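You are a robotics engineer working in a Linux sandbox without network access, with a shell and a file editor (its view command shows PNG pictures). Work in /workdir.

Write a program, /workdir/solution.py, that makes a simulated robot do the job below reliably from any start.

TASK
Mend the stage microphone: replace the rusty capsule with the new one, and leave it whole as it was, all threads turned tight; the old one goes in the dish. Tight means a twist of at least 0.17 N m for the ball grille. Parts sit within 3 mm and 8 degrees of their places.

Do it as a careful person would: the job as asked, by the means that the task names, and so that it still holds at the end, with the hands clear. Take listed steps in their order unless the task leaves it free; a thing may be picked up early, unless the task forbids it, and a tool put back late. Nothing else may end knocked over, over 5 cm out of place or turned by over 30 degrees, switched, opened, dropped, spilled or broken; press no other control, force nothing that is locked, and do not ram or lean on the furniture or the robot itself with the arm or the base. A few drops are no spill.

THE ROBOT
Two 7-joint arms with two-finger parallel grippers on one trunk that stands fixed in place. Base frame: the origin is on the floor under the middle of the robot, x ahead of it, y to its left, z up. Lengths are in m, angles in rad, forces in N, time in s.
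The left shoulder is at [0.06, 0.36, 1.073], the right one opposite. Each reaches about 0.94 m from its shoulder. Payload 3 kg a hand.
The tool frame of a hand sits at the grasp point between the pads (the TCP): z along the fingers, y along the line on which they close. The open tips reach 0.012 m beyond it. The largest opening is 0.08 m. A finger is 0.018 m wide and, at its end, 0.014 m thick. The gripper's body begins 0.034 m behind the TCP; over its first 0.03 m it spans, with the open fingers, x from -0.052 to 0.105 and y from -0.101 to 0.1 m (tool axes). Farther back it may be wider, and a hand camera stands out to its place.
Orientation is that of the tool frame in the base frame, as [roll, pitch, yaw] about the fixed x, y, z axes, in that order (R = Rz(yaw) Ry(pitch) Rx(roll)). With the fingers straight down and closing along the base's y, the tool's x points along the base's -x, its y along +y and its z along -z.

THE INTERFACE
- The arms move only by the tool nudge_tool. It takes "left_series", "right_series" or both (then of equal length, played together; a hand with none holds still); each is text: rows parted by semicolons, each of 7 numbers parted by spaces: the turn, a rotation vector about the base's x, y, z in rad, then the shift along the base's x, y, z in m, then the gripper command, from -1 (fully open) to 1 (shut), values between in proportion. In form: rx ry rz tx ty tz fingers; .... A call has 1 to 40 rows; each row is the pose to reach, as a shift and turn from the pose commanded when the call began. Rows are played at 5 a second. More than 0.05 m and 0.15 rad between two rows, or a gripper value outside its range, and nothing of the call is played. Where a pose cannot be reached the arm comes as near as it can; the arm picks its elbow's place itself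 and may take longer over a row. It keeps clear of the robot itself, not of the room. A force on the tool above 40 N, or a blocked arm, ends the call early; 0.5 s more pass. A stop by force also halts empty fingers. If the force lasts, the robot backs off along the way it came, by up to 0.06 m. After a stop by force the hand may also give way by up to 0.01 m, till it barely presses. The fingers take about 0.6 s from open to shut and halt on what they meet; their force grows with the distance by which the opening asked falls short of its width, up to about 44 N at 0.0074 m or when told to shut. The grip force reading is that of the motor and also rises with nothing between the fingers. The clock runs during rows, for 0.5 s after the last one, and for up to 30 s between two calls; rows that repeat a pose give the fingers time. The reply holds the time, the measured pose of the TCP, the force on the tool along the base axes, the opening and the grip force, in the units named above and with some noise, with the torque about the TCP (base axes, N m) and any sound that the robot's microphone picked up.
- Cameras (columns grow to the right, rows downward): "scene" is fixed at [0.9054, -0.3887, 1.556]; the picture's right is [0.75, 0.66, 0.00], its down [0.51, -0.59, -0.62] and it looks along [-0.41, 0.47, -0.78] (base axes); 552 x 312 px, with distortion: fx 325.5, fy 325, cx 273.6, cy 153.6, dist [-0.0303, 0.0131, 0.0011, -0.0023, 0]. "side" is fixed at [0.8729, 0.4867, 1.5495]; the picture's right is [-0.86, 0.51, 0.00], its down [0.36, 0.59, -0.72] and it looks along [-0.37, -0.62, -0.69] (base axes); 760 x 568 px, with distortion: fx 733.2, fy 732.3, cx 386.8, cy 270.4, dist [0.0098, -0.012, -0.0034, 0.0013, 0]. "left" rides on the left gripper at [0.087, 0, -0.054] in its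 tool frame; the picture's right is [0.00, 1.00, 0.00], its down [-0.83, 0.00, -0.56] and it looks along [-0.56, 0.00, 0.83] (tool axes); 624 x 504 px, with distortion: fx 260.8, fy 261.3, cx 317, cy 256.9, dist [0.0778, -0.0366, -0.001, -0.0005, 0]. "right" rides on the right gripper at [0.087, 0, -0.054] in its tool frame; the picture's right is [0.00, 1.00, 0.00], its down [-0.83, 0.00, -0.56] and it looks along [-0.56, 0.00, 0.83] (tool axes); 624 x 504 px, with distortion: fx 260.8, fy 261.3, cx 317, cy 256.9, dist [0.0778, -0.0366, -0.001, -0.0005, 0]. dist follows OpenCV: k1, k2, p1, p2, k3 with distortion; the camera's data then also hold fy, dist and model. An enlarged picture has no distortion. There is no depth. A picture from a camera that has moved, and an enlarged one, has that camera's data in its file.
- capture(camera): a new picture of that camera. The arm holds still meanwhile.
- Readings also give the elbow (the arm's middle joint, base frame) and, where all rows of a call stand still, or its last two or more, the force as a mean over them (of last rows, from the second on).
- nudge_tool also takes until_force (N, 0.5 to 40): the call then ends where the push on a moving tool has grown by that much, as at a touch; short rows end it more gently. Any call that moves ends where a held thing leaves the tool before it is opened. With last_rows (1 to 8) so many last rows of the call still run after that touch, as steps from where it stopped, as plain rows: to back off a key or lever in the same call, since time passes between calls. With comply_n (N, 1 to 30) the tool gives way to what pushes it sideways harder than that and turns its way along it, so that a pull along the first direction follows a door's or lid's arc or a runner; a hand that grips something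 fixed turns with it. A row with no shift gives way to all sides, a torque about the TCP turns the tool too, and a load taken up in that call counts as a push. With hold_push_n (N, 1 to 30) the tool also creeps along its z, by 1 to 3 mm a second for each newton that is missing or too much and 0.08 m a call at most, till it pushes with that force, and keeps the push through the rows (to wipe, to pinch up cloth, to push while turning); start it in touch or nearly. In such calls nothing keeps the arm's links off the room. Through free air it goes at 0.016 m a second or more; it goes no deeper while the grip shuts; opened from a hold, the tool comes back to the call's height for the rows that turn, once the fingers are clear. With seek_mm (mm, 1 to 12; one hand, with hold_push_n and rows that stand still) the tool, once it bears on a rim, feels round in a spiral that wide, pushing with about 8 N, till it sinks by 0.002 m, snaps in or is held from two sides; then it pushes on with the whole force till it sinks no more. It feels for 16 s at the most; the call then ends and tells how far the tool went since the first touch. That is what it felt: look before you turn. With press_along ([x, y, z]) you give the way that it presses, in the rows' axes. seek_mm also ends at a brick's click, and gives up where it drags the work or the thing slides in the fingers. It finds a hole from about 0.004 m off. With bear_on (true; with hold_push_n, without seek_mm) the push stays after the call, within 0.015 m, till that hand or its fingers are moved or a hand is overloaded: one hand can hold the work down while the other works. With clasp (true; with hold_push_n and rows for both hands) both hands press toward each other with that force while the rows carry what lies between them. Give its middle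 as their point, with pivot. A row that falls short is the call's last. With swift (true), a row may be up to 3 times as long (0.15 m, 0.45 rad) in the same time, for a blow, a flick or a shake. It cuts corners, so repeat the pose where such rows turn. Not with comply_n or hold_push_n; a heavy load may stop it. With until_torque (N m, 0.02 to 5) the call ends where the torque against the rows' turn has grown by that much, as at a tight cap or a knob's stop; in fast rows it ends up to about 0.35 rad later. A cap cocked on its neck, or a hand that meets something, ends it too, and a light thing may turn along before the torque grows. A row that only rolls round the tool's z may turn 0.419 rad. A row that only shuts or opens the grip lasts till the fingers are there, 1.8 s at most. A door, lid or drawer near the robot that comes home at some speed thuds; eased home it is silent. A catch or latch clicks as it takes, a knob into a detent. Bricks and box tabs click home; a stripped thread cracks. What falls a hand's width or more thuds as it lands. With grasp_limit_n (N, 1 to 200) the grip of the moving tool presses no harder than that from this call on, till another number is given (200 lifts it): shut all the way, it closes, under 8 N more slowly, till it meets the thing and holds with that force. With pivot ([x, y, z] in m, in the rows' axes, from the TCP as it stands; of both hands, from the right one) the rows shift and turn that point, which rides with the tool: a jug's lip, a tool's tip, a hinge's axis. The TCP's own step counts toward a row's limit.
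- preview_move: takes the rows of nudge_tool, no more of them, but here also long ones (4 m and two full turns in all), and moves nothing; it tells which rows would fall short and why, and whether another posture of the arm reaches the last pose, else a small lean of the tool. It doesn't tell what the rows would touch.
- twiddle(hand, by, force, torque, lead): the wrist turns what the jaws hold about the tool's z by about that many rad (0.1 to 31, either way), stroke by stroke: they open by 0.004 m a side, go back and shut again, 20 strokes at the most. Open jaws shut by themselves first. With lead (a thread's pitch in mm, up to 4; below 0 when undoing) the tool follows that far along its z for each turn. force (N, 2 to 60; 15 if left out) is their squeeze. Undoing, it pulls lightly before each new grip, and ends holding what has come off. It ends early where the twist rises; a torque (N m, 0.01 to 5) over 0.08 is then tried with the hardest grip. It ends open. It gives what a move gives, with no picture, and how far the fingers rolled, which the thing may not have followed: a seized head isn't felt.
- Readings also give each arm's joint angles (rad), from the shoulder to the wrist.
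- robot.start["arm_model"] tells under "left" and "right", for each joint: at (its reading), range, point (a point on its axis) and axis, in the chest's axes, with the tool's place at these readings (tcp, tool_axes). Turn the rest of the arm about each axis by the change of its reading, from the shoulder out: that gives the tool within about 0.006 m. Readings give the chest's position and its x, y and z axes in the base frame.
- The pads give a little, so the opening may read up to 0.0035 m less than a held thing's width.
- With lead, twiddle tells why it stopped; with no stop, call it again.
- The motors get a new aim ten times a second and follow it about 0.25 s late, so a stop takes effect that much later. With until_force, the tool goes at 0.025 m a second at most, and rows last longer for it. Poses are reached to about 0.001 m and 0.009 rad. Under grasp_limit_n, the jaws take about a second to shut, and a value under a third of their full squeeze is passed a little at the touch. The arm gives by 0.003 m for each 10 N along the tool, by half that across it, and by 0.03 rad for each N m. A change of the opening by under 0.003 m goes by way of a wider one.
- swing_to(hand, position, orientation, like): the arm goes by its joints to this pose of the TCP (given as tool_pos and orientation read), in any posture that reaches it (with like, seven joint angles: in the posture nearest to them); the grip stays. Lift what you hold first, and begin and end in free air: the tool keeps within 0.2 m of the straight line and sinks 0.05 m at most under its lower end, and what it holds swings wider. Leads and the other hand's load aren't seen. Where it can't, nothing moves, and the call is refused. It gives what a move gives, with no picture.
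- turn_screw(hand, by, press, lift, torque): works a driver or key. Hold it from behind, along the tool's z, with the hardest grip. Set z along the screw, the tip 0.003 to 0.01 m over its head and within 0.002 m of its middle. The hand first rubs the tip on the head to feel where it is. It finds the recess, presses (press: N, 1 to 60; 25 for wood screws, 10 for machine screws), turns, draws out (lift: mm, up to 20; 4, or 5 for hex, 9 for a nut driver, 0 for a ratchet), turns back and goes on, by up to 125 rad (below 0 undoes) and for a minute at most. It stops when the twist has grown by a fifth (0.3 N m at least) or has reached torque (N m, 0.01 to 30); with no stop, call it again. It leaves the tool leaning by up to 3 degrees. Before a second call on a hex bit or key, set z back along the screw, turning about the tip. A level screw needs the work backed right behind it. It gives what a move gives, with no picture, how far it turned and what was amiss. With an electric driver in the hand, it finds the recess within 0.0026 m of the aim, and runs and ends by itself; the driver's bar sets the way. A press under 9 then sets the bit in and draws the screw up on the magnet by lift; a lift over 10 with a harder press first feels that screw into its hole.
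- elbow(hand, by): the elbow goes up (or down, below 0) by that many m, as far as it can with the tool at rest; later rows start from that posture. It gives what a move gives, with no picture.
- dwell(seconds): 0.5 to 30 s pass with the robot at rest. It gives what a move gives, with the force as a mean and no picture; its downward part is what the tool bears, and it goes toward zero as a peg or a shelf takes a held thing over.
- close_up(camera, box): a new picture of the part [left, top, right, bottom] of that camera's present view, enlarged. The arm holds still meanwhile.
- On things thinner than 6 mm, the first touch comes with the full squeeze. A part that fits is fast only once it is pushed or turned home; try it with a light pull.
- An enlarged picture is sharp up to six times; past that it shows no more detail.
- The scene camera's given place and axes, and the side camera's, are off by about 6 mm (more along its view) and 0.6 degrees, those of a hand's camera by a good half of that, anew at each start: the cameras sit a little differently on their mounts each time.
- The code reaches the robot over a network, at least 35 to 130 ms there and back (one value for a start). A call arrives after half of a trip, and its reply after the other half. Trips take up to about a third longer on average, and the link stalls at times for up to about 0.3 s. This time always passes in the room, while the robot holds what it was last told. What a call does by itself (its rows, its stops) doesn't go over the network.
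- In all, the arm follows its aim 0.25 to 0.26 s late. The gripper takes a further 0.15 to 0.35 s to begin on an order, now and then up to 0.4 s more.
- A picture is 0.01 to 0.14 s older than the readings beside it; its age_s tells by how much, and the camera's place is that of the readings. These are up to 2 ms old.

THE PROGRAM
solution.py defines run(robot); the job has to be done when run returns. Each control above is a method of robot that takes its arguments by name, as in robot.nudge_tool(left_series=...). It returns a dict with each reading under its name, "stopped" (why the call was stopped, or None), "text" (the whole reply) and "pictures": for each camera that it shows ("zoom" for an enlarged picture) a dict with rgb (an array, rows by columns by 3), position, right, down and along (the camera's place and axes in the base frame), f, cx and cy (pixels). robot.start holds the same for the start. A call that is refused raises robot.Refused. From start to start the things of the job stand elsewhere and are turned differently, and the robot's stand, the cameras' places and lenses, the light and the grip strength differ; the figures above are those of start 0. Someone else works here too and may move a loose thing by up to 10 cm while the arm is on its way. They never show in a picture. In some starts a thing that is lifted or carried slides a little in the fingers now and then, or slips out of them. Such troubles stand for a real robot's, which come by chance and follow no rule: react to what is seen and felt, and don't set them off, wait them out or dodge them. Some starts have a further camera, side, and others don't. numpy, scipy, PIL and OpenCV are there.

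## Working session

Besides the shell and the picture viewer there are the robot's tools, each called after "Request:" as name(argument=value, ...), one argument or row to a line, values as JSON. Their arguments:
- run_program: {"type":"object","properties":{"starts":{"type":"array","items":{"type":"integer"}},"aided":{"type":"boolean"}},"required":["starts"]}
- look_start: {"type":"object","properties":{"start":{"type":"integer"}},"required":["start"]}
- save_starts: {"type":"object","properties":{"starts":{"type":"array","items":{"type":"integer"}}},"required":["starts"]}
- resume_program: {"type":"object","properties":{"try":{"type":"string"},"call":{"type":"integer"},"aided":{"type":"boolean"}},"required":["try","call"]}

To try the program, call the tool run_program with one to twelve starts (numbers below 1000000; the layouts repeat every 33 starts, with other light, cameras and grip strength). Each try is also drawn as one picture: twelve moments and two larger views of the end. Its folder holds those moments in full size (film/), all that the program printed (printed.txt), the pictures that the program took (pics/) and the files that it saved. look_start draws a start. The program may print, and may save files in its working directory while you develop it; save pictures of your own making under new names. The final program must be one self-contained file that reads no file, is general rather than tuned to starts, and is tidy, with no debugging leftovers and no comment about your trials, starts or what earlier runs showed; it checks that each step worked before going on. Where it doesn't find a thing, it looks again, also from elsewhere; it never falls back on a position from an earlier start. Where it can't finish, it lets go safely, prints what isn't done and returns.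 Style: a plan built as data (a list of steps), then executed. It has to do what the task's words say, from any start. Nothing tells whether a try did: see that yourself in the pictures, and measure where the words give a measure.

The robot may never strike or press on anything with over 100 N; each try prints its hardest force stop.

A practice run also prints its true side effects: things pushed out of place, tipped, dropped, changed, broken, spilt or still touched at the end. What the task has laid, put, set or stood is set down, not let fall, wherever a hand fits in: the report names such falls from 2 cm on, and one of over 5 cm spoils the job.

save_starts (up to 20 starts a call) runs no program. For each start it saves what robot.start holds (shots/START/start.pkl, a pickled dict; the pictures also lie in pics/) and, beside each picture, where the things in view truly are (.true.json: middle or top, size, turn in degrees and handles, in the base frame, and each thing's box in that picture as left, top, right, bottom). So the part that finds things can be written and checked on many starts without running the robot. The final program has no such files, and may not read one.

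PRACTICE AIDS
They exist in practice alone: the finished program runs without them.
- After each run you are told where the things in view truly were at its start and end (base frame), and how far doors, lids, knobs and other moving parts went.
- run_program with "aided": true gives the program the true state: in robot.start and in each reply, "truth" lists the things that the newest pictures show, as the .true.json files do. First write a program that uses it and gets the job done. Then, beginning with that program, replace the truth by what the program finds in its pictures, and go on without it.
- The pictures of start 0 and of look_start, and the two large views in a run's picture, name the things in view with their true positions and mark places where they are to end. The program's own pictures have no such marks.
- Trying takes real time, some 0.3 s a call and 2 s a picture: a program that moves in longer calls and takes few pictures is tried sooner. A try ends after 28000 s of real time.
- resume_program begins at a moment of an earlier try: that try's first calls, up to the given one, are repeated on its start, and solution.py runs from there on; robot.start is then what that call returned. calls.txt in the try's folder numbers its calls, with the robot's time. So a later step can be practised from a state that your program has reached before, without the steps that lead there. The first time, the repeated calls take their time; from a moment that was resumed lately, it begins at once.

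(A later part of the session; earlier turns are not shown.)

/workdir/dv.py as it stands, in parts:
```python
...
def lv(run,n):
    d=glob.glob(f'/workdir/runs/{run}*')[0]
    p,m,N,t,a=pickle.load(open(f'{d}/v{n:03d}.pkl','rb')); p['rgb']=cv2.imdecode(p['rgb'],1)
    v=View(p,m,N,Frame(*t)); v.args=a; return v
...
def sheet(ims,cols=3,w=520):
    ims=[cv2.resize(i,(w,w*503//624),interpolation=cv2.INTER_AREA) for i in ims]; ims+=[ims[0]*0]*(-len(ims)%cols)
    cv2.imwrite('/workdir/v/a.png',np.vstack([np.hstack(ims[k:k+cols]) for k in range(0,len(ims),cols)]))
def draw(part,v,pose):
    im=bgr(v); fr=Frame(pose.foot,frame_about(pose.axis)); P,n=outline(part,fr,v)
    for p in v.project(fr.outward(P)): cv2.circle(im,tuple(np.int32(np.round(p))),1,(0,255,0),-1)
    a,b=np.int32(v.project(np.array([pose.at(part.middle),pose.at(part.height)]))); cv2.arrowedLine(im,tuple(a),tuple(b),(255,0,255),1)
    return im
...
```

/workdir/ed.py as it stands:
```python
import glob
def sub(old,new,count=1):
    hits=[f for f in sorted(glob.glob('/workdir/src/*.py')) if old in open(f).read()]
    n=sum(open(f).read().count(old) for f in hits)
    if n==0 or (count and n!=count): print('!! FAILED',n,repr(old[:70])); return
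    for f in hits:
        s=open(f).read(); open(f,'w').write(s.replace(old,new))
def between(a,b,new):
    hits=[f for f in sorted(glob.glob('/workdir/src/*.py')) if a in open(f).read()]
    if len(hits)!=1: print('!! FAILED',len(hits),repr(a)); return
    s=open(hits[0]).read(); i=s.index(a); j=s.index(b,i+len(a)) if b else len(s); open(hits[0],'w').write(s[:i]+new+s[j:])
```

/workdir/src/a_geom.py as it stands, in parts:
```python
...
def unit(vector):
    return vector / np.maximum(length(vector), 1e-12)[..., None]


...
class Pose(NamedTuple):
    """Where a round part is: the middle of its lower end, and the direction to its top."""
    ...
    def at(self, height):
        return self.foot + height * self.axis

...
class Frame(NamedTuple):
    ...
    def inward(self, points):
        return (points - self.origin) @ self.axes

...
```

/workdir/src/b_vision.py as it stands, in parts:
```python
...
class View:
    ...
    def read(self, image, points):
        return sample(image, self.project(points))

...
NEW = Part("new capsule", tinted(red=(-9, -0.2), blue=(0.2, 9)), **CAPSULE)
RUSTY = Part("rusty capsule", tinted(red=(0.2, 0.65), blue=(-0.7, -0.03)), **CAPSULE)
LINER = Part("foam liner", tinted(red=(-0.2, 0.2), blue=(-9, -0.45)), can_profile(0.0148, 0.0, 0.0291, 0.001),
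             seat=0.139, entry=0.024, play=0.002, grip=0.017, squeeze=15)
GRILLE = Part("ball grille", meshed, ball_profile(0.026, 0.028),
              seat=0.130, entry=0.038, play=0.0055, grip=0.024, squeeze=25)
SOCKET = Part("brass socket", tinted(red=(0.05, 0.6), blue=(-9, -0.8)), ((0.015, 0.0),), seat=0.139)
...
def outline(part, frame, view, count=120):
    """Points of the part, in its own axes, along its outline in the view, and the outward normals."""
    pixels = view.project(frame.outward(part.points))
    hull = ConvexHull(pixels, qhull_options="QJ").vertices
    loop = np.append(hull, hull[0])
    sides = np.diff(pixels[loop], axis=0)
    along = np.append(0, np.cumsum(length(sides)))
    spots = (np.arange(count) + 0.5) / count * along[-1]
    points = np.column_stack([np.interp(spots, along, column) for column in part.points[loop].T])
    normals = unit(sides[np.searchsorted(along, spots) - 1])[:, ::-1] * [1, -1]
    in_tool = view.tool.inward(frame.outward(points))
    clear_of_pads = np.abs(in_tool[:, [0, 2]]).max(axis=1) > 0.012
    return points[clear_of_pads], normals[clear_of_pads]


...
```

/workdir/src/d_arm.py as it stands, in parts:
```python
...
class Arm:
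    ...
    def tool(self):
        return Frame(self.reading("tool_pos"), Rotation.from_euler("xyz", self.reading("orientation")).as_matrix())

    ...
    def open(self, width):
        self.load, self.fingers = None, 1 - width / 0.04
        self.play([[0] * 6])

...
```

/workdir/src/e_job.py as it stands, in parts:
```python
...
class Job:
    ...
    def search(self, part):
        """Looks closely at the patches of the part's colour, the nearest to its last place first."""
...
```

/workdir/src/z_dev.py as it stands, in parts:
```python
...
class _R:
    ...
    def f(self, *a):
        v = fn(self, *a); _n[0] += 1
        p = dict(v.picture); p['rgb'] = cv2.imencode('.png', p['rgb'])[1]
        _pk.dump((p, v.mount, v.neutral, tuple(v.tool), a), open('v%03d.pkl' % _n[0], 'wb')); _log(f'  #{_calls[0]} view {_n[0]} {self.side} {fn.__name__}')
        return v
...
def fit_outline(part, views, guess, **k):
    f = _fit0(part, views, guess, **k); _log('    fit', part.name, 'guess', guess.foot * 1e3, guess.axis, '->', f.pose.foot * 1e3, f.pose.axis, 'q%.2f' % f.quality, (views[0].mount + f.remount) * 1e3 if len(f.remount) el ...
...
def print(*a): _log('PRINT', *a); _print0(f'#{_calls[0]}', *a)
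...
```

View /workdir/v/a.png

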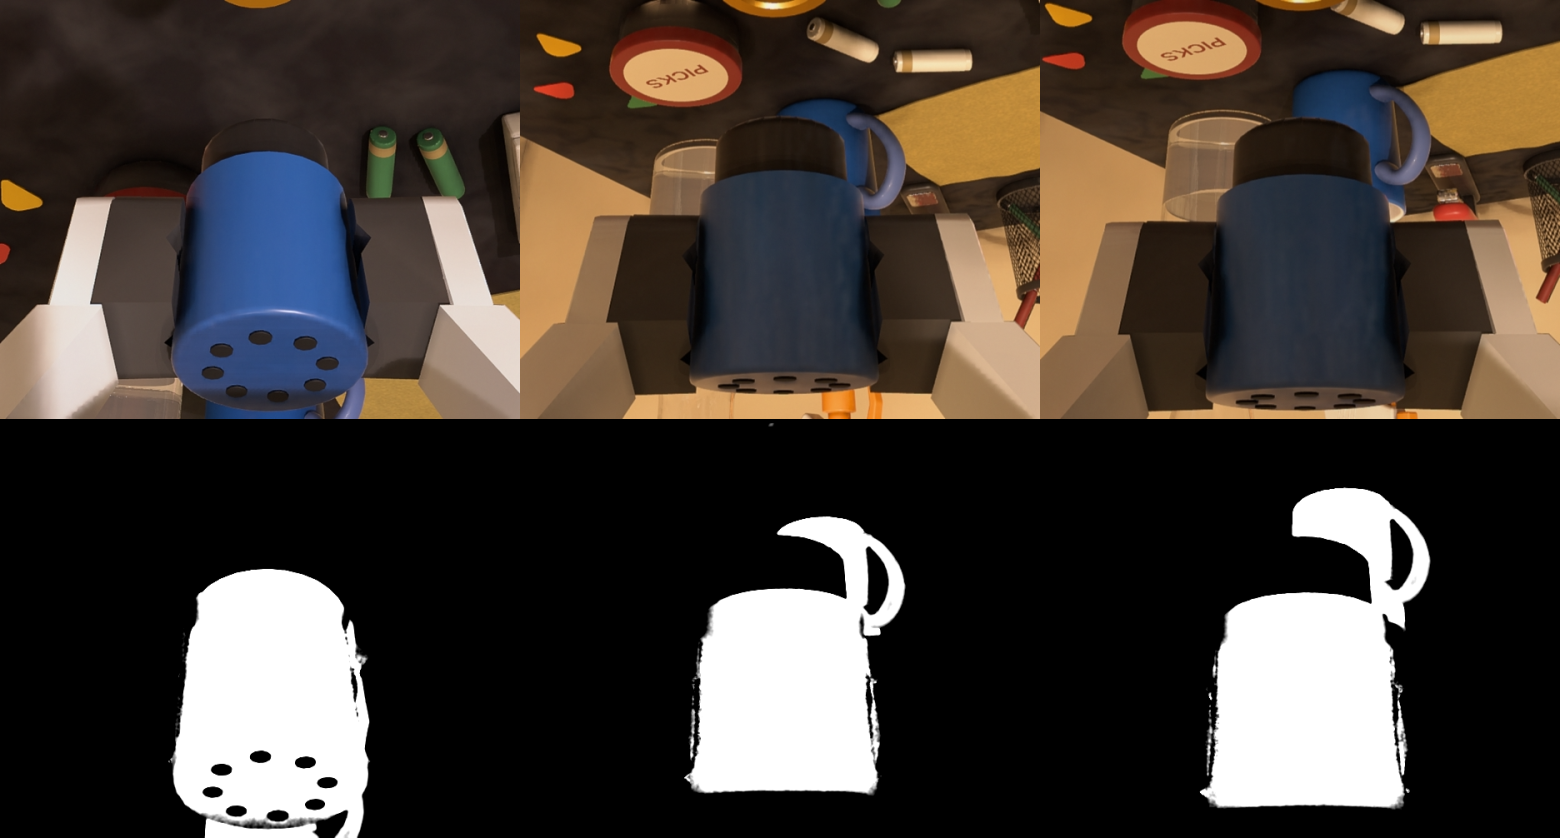

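```bash
cd /workdir && cat > inhand.py <<'E'
from dv import *
import re
PARTS={p.name:p for p in (NEW,RUSTY,LINER,GRILLE,SOCKET)}
def vec(s): return np.array([float(x) for x in s.split()])
def cases(pattern='01[67]', who='measure_load'):
    out=[]
    for d in sorted(glob.glob(f'/workdir/runs/{pattern}*_start*')):
        try: L=open(d+'/log.txt').read().split('\n')
        except Exception: continue
        n=None; guess=None
        for l in L:
            m=re.search(r'view (\d+)',l)
            if m: n=int(m[1]); guess=None
            m=re.search(r'fit (.*) guess \[(.*?)\] \[(.*?)\]',l)
            if m and guess is None: part=PARTS[m[1]]; guess=Pose(vec(m[2])/1e3,unit(vec(m[3])))
            if 'MEASURE '+who in l:
                m=re.search(r'TRUE \[(.*?)\] z(\S+) tilt(\S+)',l)
                r=re.search(r'\[(.*?)\] z(\S+) tilt(\S+) TRUE',l)
                if m: out.append((d.split('/')[-1],n,part,guess,vec(m[1])/1e3,float(m[3]),None if r is None else (vec(r[1])/1e3,float(r[3]))))
    return out
if __name__=='__main__':
    for run,n,part,g,t,tilt,r in cases():
        v=lv(run+'/',n) if 0 else None
        print(run[:12].ljust(12),n,part.name[:5],'true-guess',np.round((t-g.at(part.height/2))*1e3,1),tilt,'| fit-true',None if r is None else (np.round((r[0]-t)*1e3,1),r[1]))
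E
sed -i "s#d=glob.glob(f'/workdir/runs/{run}\*')\[0\]#d=f'/workdir/runs/{run}'#" dv.py; ls runs | tail -15; python inhand.py
```

```text
015_start8
015_start9
016_start2
017_start1
017_start10
017_start11
017_start12
017_start13
017_start14
017_start3
017_start5
017_start6
017_start7
017_start8
017_start9
016_start2   18 ball  true-guess [-0.9 -1.6 -0.7] 2.0 | fit-true (array([ 0.9,  0.5, -0.1]), 2.0)
016_start2   20 foam  true-guess [-0.1 -0.1  0.3] 1.0 | fit-true (array([ 0.3,  0.7, -0.7]), 1.7)
016_start2   23 rusty true-guess [-0.7  0.3  0.5] 1.0 | fit-true (array([ 1. , -0. , -0.9]), 1.7)
016_start2   26 new c true-guess [-0.7  0.5  0.1] 0.0 | fit-true (array([ 1.5, -0.5, -0.5]), 0.8)
016_start2   30 foam  true-guess [-0.7  0.8 -0.3] 0.0 | fit-true (array([ 1.3, -0.5, -0.2]), 0.4)
016_start2   34 ball  true-guess [-1.6  0.9 -2.8] 4.0 | fit-true (array([ 1.4, -0.2,  0.4]), 3.5)
017_start1   18 ball  true-guess [-0.5 -1.  -0.7] 1.0 | fit-true (array([ 1.1, -0. , -0. ]), 1.7)
017_start1   20 foam  true-guess [-0.4 -1.5  0.7] 0.0 | fit-true (array([ 1.4,  0.1, -0.5]), 0.1)
017_start1   22 rusty true-guess [-0.4  1.   0.1] 0.0 | fit-true (array([0.7, 0.1, 0.7]), 0.8)
017_start1   30 rusty true-guess [-0.2  0.   0.1] 0.0 | fit-true (array([ 0.8, -1. ,  0.3]), 0.1)
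017_start1   33 new c true-guess [-1.8 -0.9  0.4] 0.0 | fit-true None
017_start1   40 new c true-guess [-2.  -0.3  0.9] 0.0 | fit-true None
017_start1   47 new c true-guess [-1.6 -0.9  0.6] 0.0 | fit-true (array([ 6.7, -1.8, -4.8]), 4.4)
017_start10  15 ball  true-guess [ 0.7 -0.1 -0.6] 1.0 | fit-true (array([-0.9,  0.8,  0. ]), 0.8)
017_start10  17 foam  true-guess [ 0.4 -0.1  0.8] 0.0 | fit-true (array([-0.3,  1.1, -0.1]), 0.2)
017_start10  20 rusty true-guess [-0.   0.3  0.5] 1.0 | fit-true (array([-0.5,  0.4, -0.2]), 0.5)
017_start10  23 new c true-guess [ 0.   0.3 -0. ] 1.0 | fit-true None
017_start10  30 new c true-guess [ 0.5 -0.1  0.7] 1.0 | fit-true (array([-0.3,  0.8, -1.4]), 1.4)
017_start10  34 foam  true-guess [-0.3 -0.2  0.8] 1.0 | fit-true (array([-0. ,  1.2, -0.3]), 0.6)
017_start10  40 foam  true-guess [ 0.7 -1.6  0.9] 0.0 | fit-true (array([-0.5,  1.3, -0.8]), 0.2)
017_start10  44 ball  true-guess [ 0.5 -0.3  0.4] 1.0 | fit-true (array([-0.5,  1.1, -0.7]), 0.5)
017_start11  16 ball  true-guess [-0.3 -0.7 -0.5] 1.0 | fit-true (array([0.9, 0.4, 0.6]), 0.7)
017_start11  18 foam  true-guess [-0.  -0.7  0.2] 1.0 | fit-true (array([1.5, 0.7, 0.1]), 0.4)
017_start11  21 rusty true-guess [-1.8  0.6  0.4] 0.0 | fit-true (array([ 1.2,  0.3, -0.4]), 0.5)
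017_start11  24 new c true-guess [-0.8  0.4  0. ] 1.0 | fit-true (array([1.7, 0.6, 0.5]), 4.6)
017_start11  28 foam  true-guess [0.8 0.8 0.2] 0.0 | fit-true (array([ 0.6, -0.1, -1.3]), 1.2)
017_start11  32 ball  true-guess [-0.2  1.1 -0.2] 1.0 | fit-true (array([ 1.1,  0.4, -0.2]), 0.6)
017_start12  17 ball  true-guess [ 0.   0.1 -0.4] 0.0 | fit-true (array([ 0.2, -0.5,  0.1]), 0.8)
017_start12  19 foam  true-guess [-0.9 -0.4  0.2] 0.0 | fit-true (array([ 0.9, -0.7, -0.1]), 0.6)
017_start12  22 rusty true-guess [-0.6  0.8  0.1] 1.0 | fit-true (array([ 0.4, -1. , -0. ]), 0.9)
017_start12  25 new c true-guess [-0.8  0.7  0.2] 0.0 | fit-true None
017_start12  32 new c true-guess [-1.3  0.2 -1. ] 0.0 | fit-true None
017_start12  39 new c true-guess [-1.1  0.2 -0.5] 0.0 | fit-true None
017_start13  17 ball  true-guess [ 0.5 -0.7 -1.1] 0.0 | fit-true (array([0.5, 0.8, 0.4]), 0.8)
017_start13  19 foam  true-guess [1.1 0.  0.7] 1.0 | fit-true (array([-0.3,  1. , -0.6]), 0.9)
017_start13  22 rusty true-guess [-1.2 -0.1  0.3] 1.0 | fit-true (array([1.5, 0.5, 0.3]), 0.6)
017_start13  25 new c true-guess [ 0.8 -0.7  0.4] 0.0 | fit-true (array([ 1.2,  1.2, -2.9]), 4.3)
017_start13  29 foam  true-guess [-0.6 -0.9  0.2] 0.0 | fit-true (array([ 0.1,  0.9, -0.3]), 0.4)
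017_start13  33 ball  true-guess [ 0.2  0.4 -0.3] 0.0 | fit-true (array([-0. ,  0.9,  0. ]), 0.9)
017_start14  16 ball  true-guess [-1.2 -0.  -0.1] 1.0 | fit-true (array([ 0.9,  0.5, -0.7]), 0.7)
017_start14  18 foam  true-guess [0.1 0.3 0.1] 1.0 | fit-true (array([ 0.2, -0.2, -0.2]), 1.4)
017_start14  21 rusty true-guess [-1.4 -0.8 -0.2] 1.0 | fit-true (array([1.4, 0.2, 0.2]), 0.4)
017_start14  24 new c true-guess [-0.1  1.2  0.8] 0.0 | fit-true (array([ 0.2,  0.6, -0.2]), 0.6)
017_start14  28 foam  true-guess [0.8 0.  0.6] 1.0 | fit-true (array([ 0.2, -0.3, -1.1]), 0.3)
017_start14  32 ball  true-guess [-0.4 -0.3  0. ] 0.0 | fit-true (array([ 0.6, -0.2, -0.1]), 0.8)
017_start3   16 ball  true-guess [ 0.1  0.9 -0.6] 1.0 | fit-true (array([ 0.9,  0.2, -0.4]), 0.2)
017_start3   18 foam  true-guess [-1.3  0.   0.2] 0.0 | fit-true (array([1.5, 0.3, 0. ]), 0.7)
017_start3   21 rusty true-guess [-0.8  1.4  0.4] 1.0 | fit-true (array([ 1. , -1.1, -0.5]), 1.3)
017_start3   24 new c true-guess [-1.2 -0.4 -0.3] 1.0 | fit-true (array([ 2.1, -0.6, -0.6]), 6.5)
017_start3   31 new c true-guess [-2.4 -0.7  0.9] 6.0 | fit-true (array([ 2.1,  0.4, -0.8]), 0.5)
017_start3   38 new c true-guess [-2.   0.9  1. ] 6.0 | fit-true (array([ 2. , -0.9, -1.4]), 5.3)
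017_start3   42 foam  true-guess [0.3 0.4 0.4] 1.0 | fit-true (array([ 0.9, -0.7, -1.2]), 0.2)
017_start3   46 ball  true-guess [-0.9  0.   0.6] 1.0 | fit-true (array([ 1. , -0.4, -0.8]), 0.3)
017_start5   16 ball  true-guess [ 0.5 -0.8 -0.1] 1.0 | fit-true (array([ 0.5,  0.6, -0.5]), 1.4)
017_start5   18 foam  true-guess [-0.8 -1.3  0.6] 0.0 | fit-true (array([ 1. ,  1.8, -0.9]), 0.4)
017_start5   21 rusty true-guess [-1.4  0.9  0.4] 1.0 | fit-true (array([ 1.4,  0.1, -0.1]), 1.2)
017_start5   24 new c true-guess [-0.1 -0.2  0.8] 1.0 | fit-true None
017_start5   31 new c true-guess [-0.3  0.1  0.5] 1.0 | fit-true (array([ 2.6,  0.6, -1.9]), 7.2)
017_start5   38 new c true-guess [-2.6  0.1  2.3] 7.0 | fit-true (array([ 1.6,  0.7, -0.7]), 1.9)
017_start6   16 ball  true-guess [ 1.2  1.  -0.3] 1.0 | fit-true (array([-0.9,  0.2, -0.2]), 1.1)
017_start6   18 foam  true-guess [ 0.1 -0.4  0.7] 1.0 | fit-true (array([-1. ,  0.6, -0.8]), 0.6)
017_start6   21 rusty true-guess [ 0.4 -0.3  0.9] 1.0 | fit-true (array([-0.2, -0.1, -0.7]), 0.7)
017_start6   24 new c true-guess [0.2 1.5 0.2] 0.0 | fit-true (array([-1.4, -0.5, -1.5]), 0.9)
017_start6   28 foam  true-guess [-0.1 -1.   0.2] 0.0 | fit-true (array([-0.6,  0.4, -0.5]), 0.4)
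017_start6   32 ball  true-guess [ 1.  -1.1 -0.5] 1.0 | fit-true (array([-0.8,  0.5,  0.3]), 0.9)
017_start6   37 ball  true-guess [-0.   0.5  0.1] 1.0 | fit-true (array([-0.2,  0.3,  0.1]), 0.8)
017_start7   16 ball  true-guess [ 1.2 -1.3  0. ] 1.0 | fit-true (array([-0.7,  0.5, -0.2]), 1.8)
017_start7   18 foam  true-guess [0.5 0.5 0.7] 0.0 | fit-true (array([-0.4, -0.1, -0.7]), 0.2)
017_start7   21 rusty true-guess [ 0.5  0.9 -0.2] 0.0 | fit-true (array([-0.8, -0.3,  0.5]), 0.9)
017_start7   24 new c true-guess [ 0.5 -0.7  0.4] 0.0 | fit-true (array([ 3.7, -2. , -2.9]), 3.4)
017_start7   31 new c true-guess [-4.   2.1  2.8] 3.0 | fit-true (array([ 4.6, -1.8, -2.5]), 0.8)
017_start7   38 new c true-guess [-4.8  2.5  2.3] 4.0 | fit-true (array([-1.2,  0.9,  0.3]), 2.6)
017_start8   17 ball  true-guess [-0.6 -0.6  0.1] 1.0 | fit-true (array([ 1. ,  0.4, -0.3]), 0.3)
017_start9   16 ball  true-guess [ 0.8  0.8 -0.6] 0.0 | fit-true (array([-1.5, -0.2,  0.1]), 1.0)
017_start9   18 foam  true-guess [0.1 0.7 0.6] 1.0 | fit-true (array([-1. , -0.5, -0.9]), 0.7)
017_start9   26 rusty true-guess [-1.2 -0.4  0.9] 1.0 | fit-true (array([ 0.5,  0.8, -0.4]), 0.7)
017_start9   29 new c true-guess [ 0.1 -0.5  0.4] 1.0 | fit-true (array([ 5.4, -2. , -5.8]), 8.8)
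017_start9   36 new c true-guess [-6.1  3.3  4.7] 8.0 | fit-true None
017_start9   43 new c true-guess [-6.   2.8  5.6] 8.0 | fit-true None
```

```bash
cd /workdir && cat > t_a.py <<'E'
from inhand import *
ims=[]; seen=set()
for run,n,part,g,t,tilt,r in cases():
    if part is NEW and run not in seen:
        seen.add(run); v=lv(run,n); im=draw(part,v,g); cv2.putText(im,f'{run} {n}',(5,25),0,0.8,(255,255,255),2); ims.append(im)
sheet(ims[:12],4,480)
E
python t_a.py
```

```text
(no output)
```

View /workdir/v/a.png

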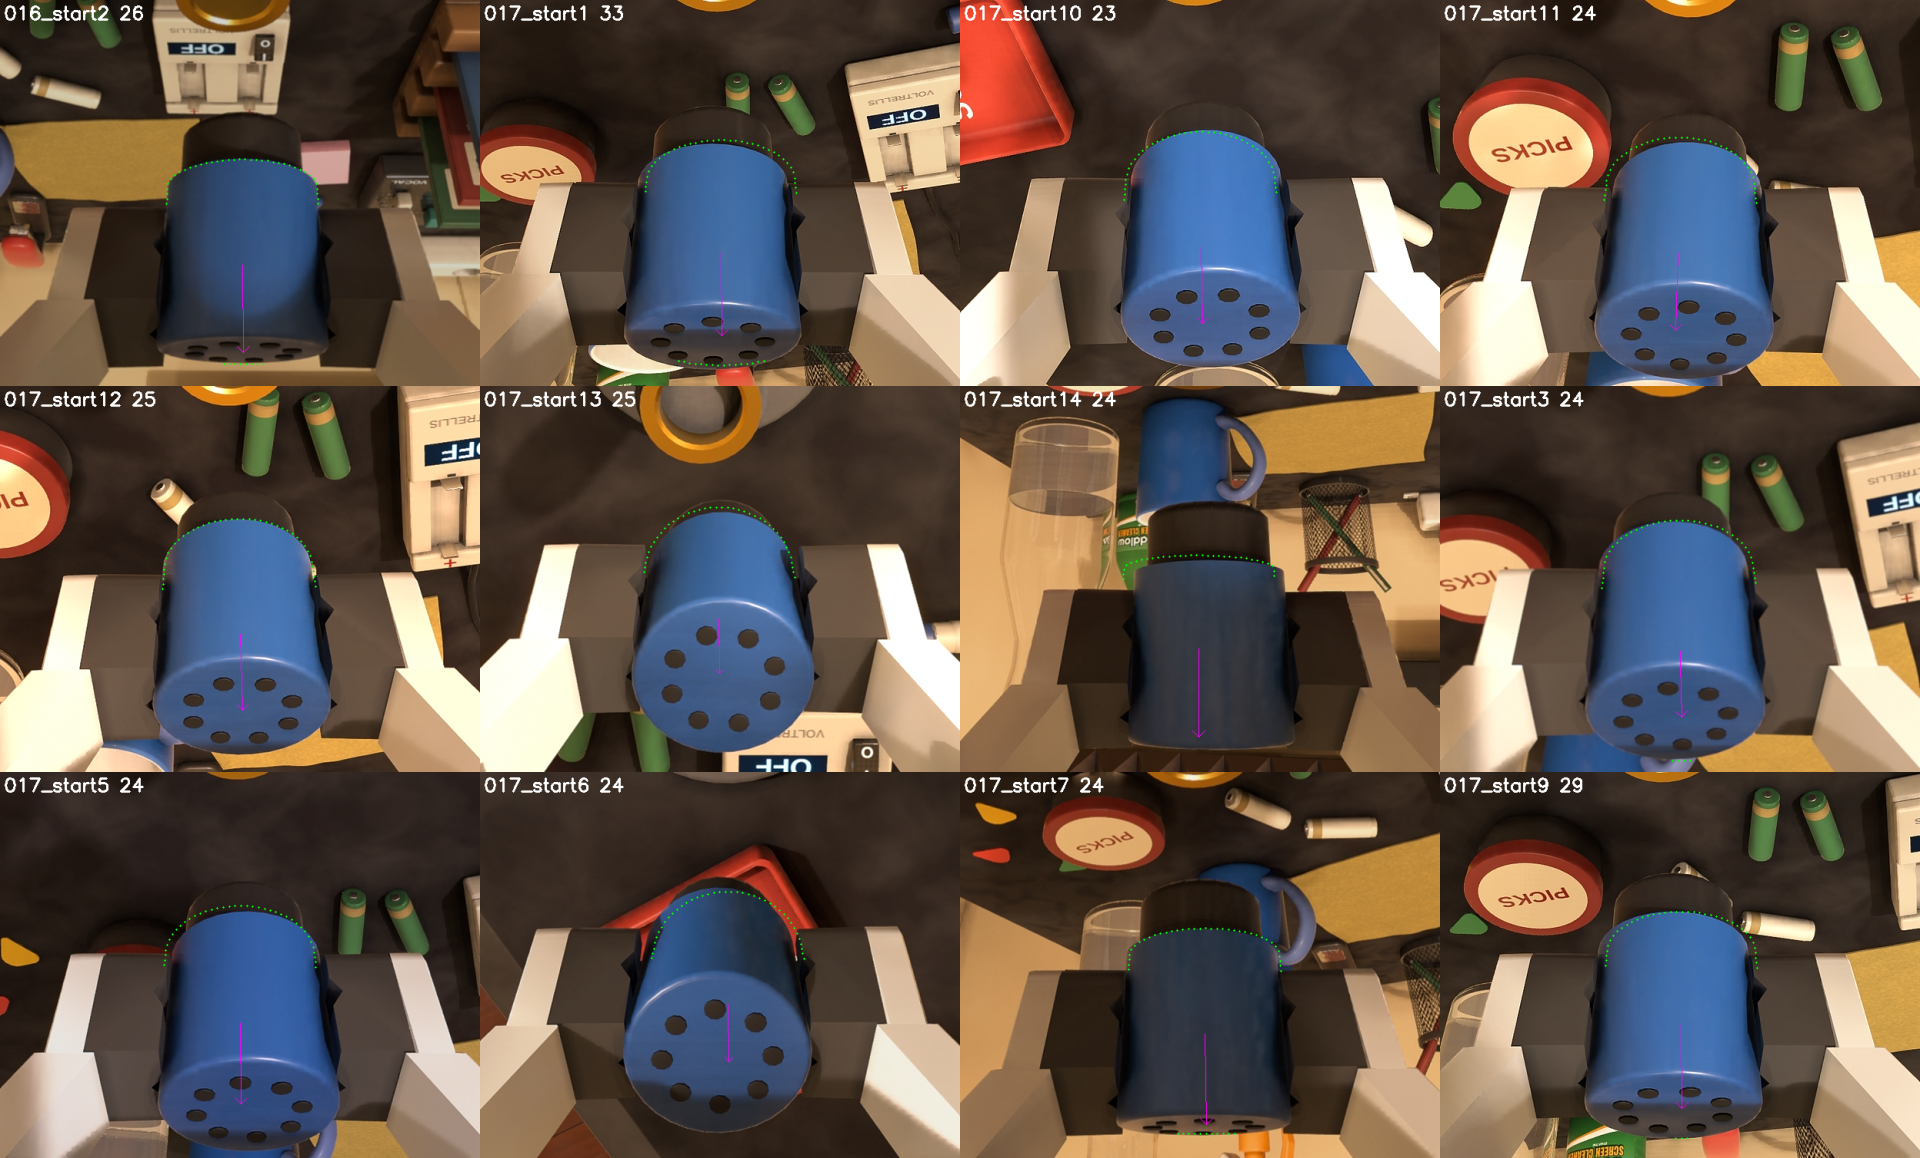

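```bash
cd /workdir && cat > /tmp/e.py <<'E'
from ed import *
sub('''    clear_of_pads = np.abs(in_tool[:, [0, 2]]).max(axis=1) > 0.012
''','''    clear_of_pads = (np.abs(in_tool[:, [0, 2]]).max(axis=1) > 0.012) | (np.abs(in_tool[:, 1]) < 0.85 * part.radius)
''')
E
cp /tmp/e.py e_.py; python e_.py
cat > t_a.py <<'E'
from inhand import *
ims=[]
for run,n,part,g,t,tilt,r in cases():
    if part in (NEW,):
        v=lv(run,n); f=fit_outline(part,[v],g,lift=0.008); p=f.pose
        print(run,n,'q%.2f'%f.quality,'fit-true',np.round((p.at(part.height/2)-t)*1e3,1),'tilt %.1f'%np.degrees(p.tilt),tilt,'foot fit-guess (tool)',np.round((p.foot-g.foot)@v.tool.axes*1e3,1),'y',np.round(v.tool.inward(p.foot)[1]*1e3,1), 'axis',np.round(p.axis@v.tool.axes,3))
        im=draw(part,v,p); cv2.putText(im,f'{run} {n}',(5,25),0,0.8,(255,255,255),2); ims.append(im)
E
python t_a.py
```

```text
016_start2 26 q0.58 fit-true [ 1.4 -0.5 -0.5] tilt 0.7 0.0 foot fit-guess (tool) [-0.7  0.1  0.7] y 0.0 axis [-0.34 -0.01 -0.94]
017_start1 33 q0.68 fit-true [ 7.2 -2.  -4.6] tilt 4.0 0.0 foot fit-guess (tool) [-4.1 -1.2  4.9] y -0.2 axis [-0.24 -0.   -0.97]
017_start1 40 q0.52 fit-true [ 1.7 -0.6 -0.5] tilt 0.5 0.0 foot fit-guess (tool) [-0.1 -0.8 -0.4] y 0.1 axis [-0.17 -0.   -0.99]
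017_start1 47 q0.67 fit-true [ 6.4 -1.7 -4.6] tilt 4.9 0.0 foot fit-guess (tool) [-3.2 -1.2  4.5] y -0.2 axis [-0.25  0.01 -0.97]
017_start10 23 q0.84 fit-true [-0.   0.7  0.1] tilt 1.4 1.0 foot fit-guess (tool) [0.9 0.9 0. ] y 0.5 axis [-0.    0.01 -1.  ]
017_start10 30 q0.85 fit-true [-0.9  1.1 -0.8] tilt 1.0 1.0 foot fit-guess (tool) [1.  0.8 0.1] y 0.5 axis [ 0. -0. -1.]
017_start11 24 q0.64 fit-true [1.9 0.5 0.1] tilt 3.8 1.0 foot fit-guess (tool) [-1.   2.2 -0.2] y 1.8 axis [ 0.02 -0.07 -1.  ]
017_start12 25 q0.83 fit-true [ 0.9 -0.9 -0.4] tilt 1.0 0.0 foot fit-guess (tool) [ 0.  -0.3  0.2] y -0.7 axis [-0.01 -0.   -1.  ]
017_start12 32 q0.85 fit-true [ 1.2 -0.7  0.4] tilt 0.9 0.0 foot fit-guess (tool) [ 0.3 -0.5  0.6] y -1.0 axis [-0.02 -0.   -1.  ]
017_start12 39 q0.83 fit-true [ 1.3 -0.3  0.2] tilt 0.7 0.0 foot fit-guess (tool) [-0.  -0.1  0.3] y -0.6 axis [-0.01  0.   -1.  ]
017_start13 25 q0.94 fit-true [-0.3  1.1 -0.2] tilt 2.7 0.0 foot fit-guess (tool) [ 0.4  0.6 -0.1] y 1.1 axis [ 0.3  -0.   -0.95]
017_start14 24 q0.98 fit-true [ 0.6  0.6 -0.5] tilt 1.2 0.0 foot fit-guess (tool) [ 0.1  1.8 -0.4] y 1.0 axis [-0.52 -0.   -0.85]
017_start3 24 q0.80 fit-true [ 1.8 -0.7 -0.3] tilt 0.7 1.0 foot fit-guess (tool) [-0.8 -0.7  0.6] y 0.2 axis [ 0. -0. -1.]
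017_start3 31 q0.83 fit-true [ 2.1  0.2 -0.8] tilt 5.3 6.0 foot fit-guess (tool) [ 0.1 -2.   0.1] y 0.0 axis [ 0.01 -0.01 -1.  ]
017_start3 38 q0.84 fit-true [ 1.7 -0.8 -1.2] tilt 5.4 6.0 foot fit-guess (tool) [ 0.5 -1.5  0.3] y 0.0 axis [-0. -0. -1.]
017_start5 24 q0.58 fit-true [ 1.2  0.9 -0.7] tilt 2.2 1.0 foot fit-guess (tool) [-0.7  1.6 -0.1] y 1.6 axis [-0.   -0.04 -1.  ]
017_start5 31 q0.60 fit-true [ 1.   0.7 -0.7] tilt 1.8 1.0 foot fit-guess (tool) [-0.   1.3  0.2] y 1.3 axis [-0.02 -0.03 -1.  ]
017_start5 38 q0.68 fit-true [ 1.9  0.4 -1. ] tilt 2.9 7.0 foot fit-guess (tool) [ 0.   0.3 -1.3] y 3.7 axis [ 0.04 -0.14 -0.99]
017_start6 24 q0.83 fit-true [-1.  -0.1 -0.4] tilt 0.7 0.0 foot fit-guess (tool) [ 0.6 -1.4  0.4] y -0.8 axis [ 0.35  0.   -0.94]
017_start7 24 q0.77 fit-true [ 1.4 -0.2 -2.1] tilt 5.9 0.0 foot fit-guess (tool) [0.2 0.4 1.7] y 0.6 axis [-0.43 -0.01 -0.9 ]
017_start7 31 q0.48 fit-true [-1.   0.9 -0. ] tilt 3.3 3.0 foot fit-guess (tool) [ 3.5  0.1 -4.5] y 0.1 axis [-0.34  0.01 -0.94]
017_start7 38 q0.48 fit-true [-2.4  1.5  0.5] tilt 1.3 4.0 foot fit-guess (tool) [ 6.2 -0.  -5.7] y 0.8 axis [-0.38 -0.01 -0.93]
017_start9 29 q0.75 fit-true [ 5.9 -2.2 -6.3] tilt 9.1 1.0 foot fit-guess (tool) [-3.  -0.9  6.2] y 0.0 axis [-0.31 -0.01 -0.95]
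017_start9 36 q0.53 fit-true [ 6.8 -3.8 -6.1] tilt 7.5 8.0 foot fit-guess (tool) [1.6 0.  0.8] y 0.6 axis [-0.42 -0.05 -0.91]
017_start9 43 q0.51 fit-true [ 5.7 -2.5 -6.6] tilt 9.0 8.0 foot fit-guess (tool) [ 2.9  0.4 -0.1] y 0.9 axis [-0.44 -0.05 -0.9 ]
```

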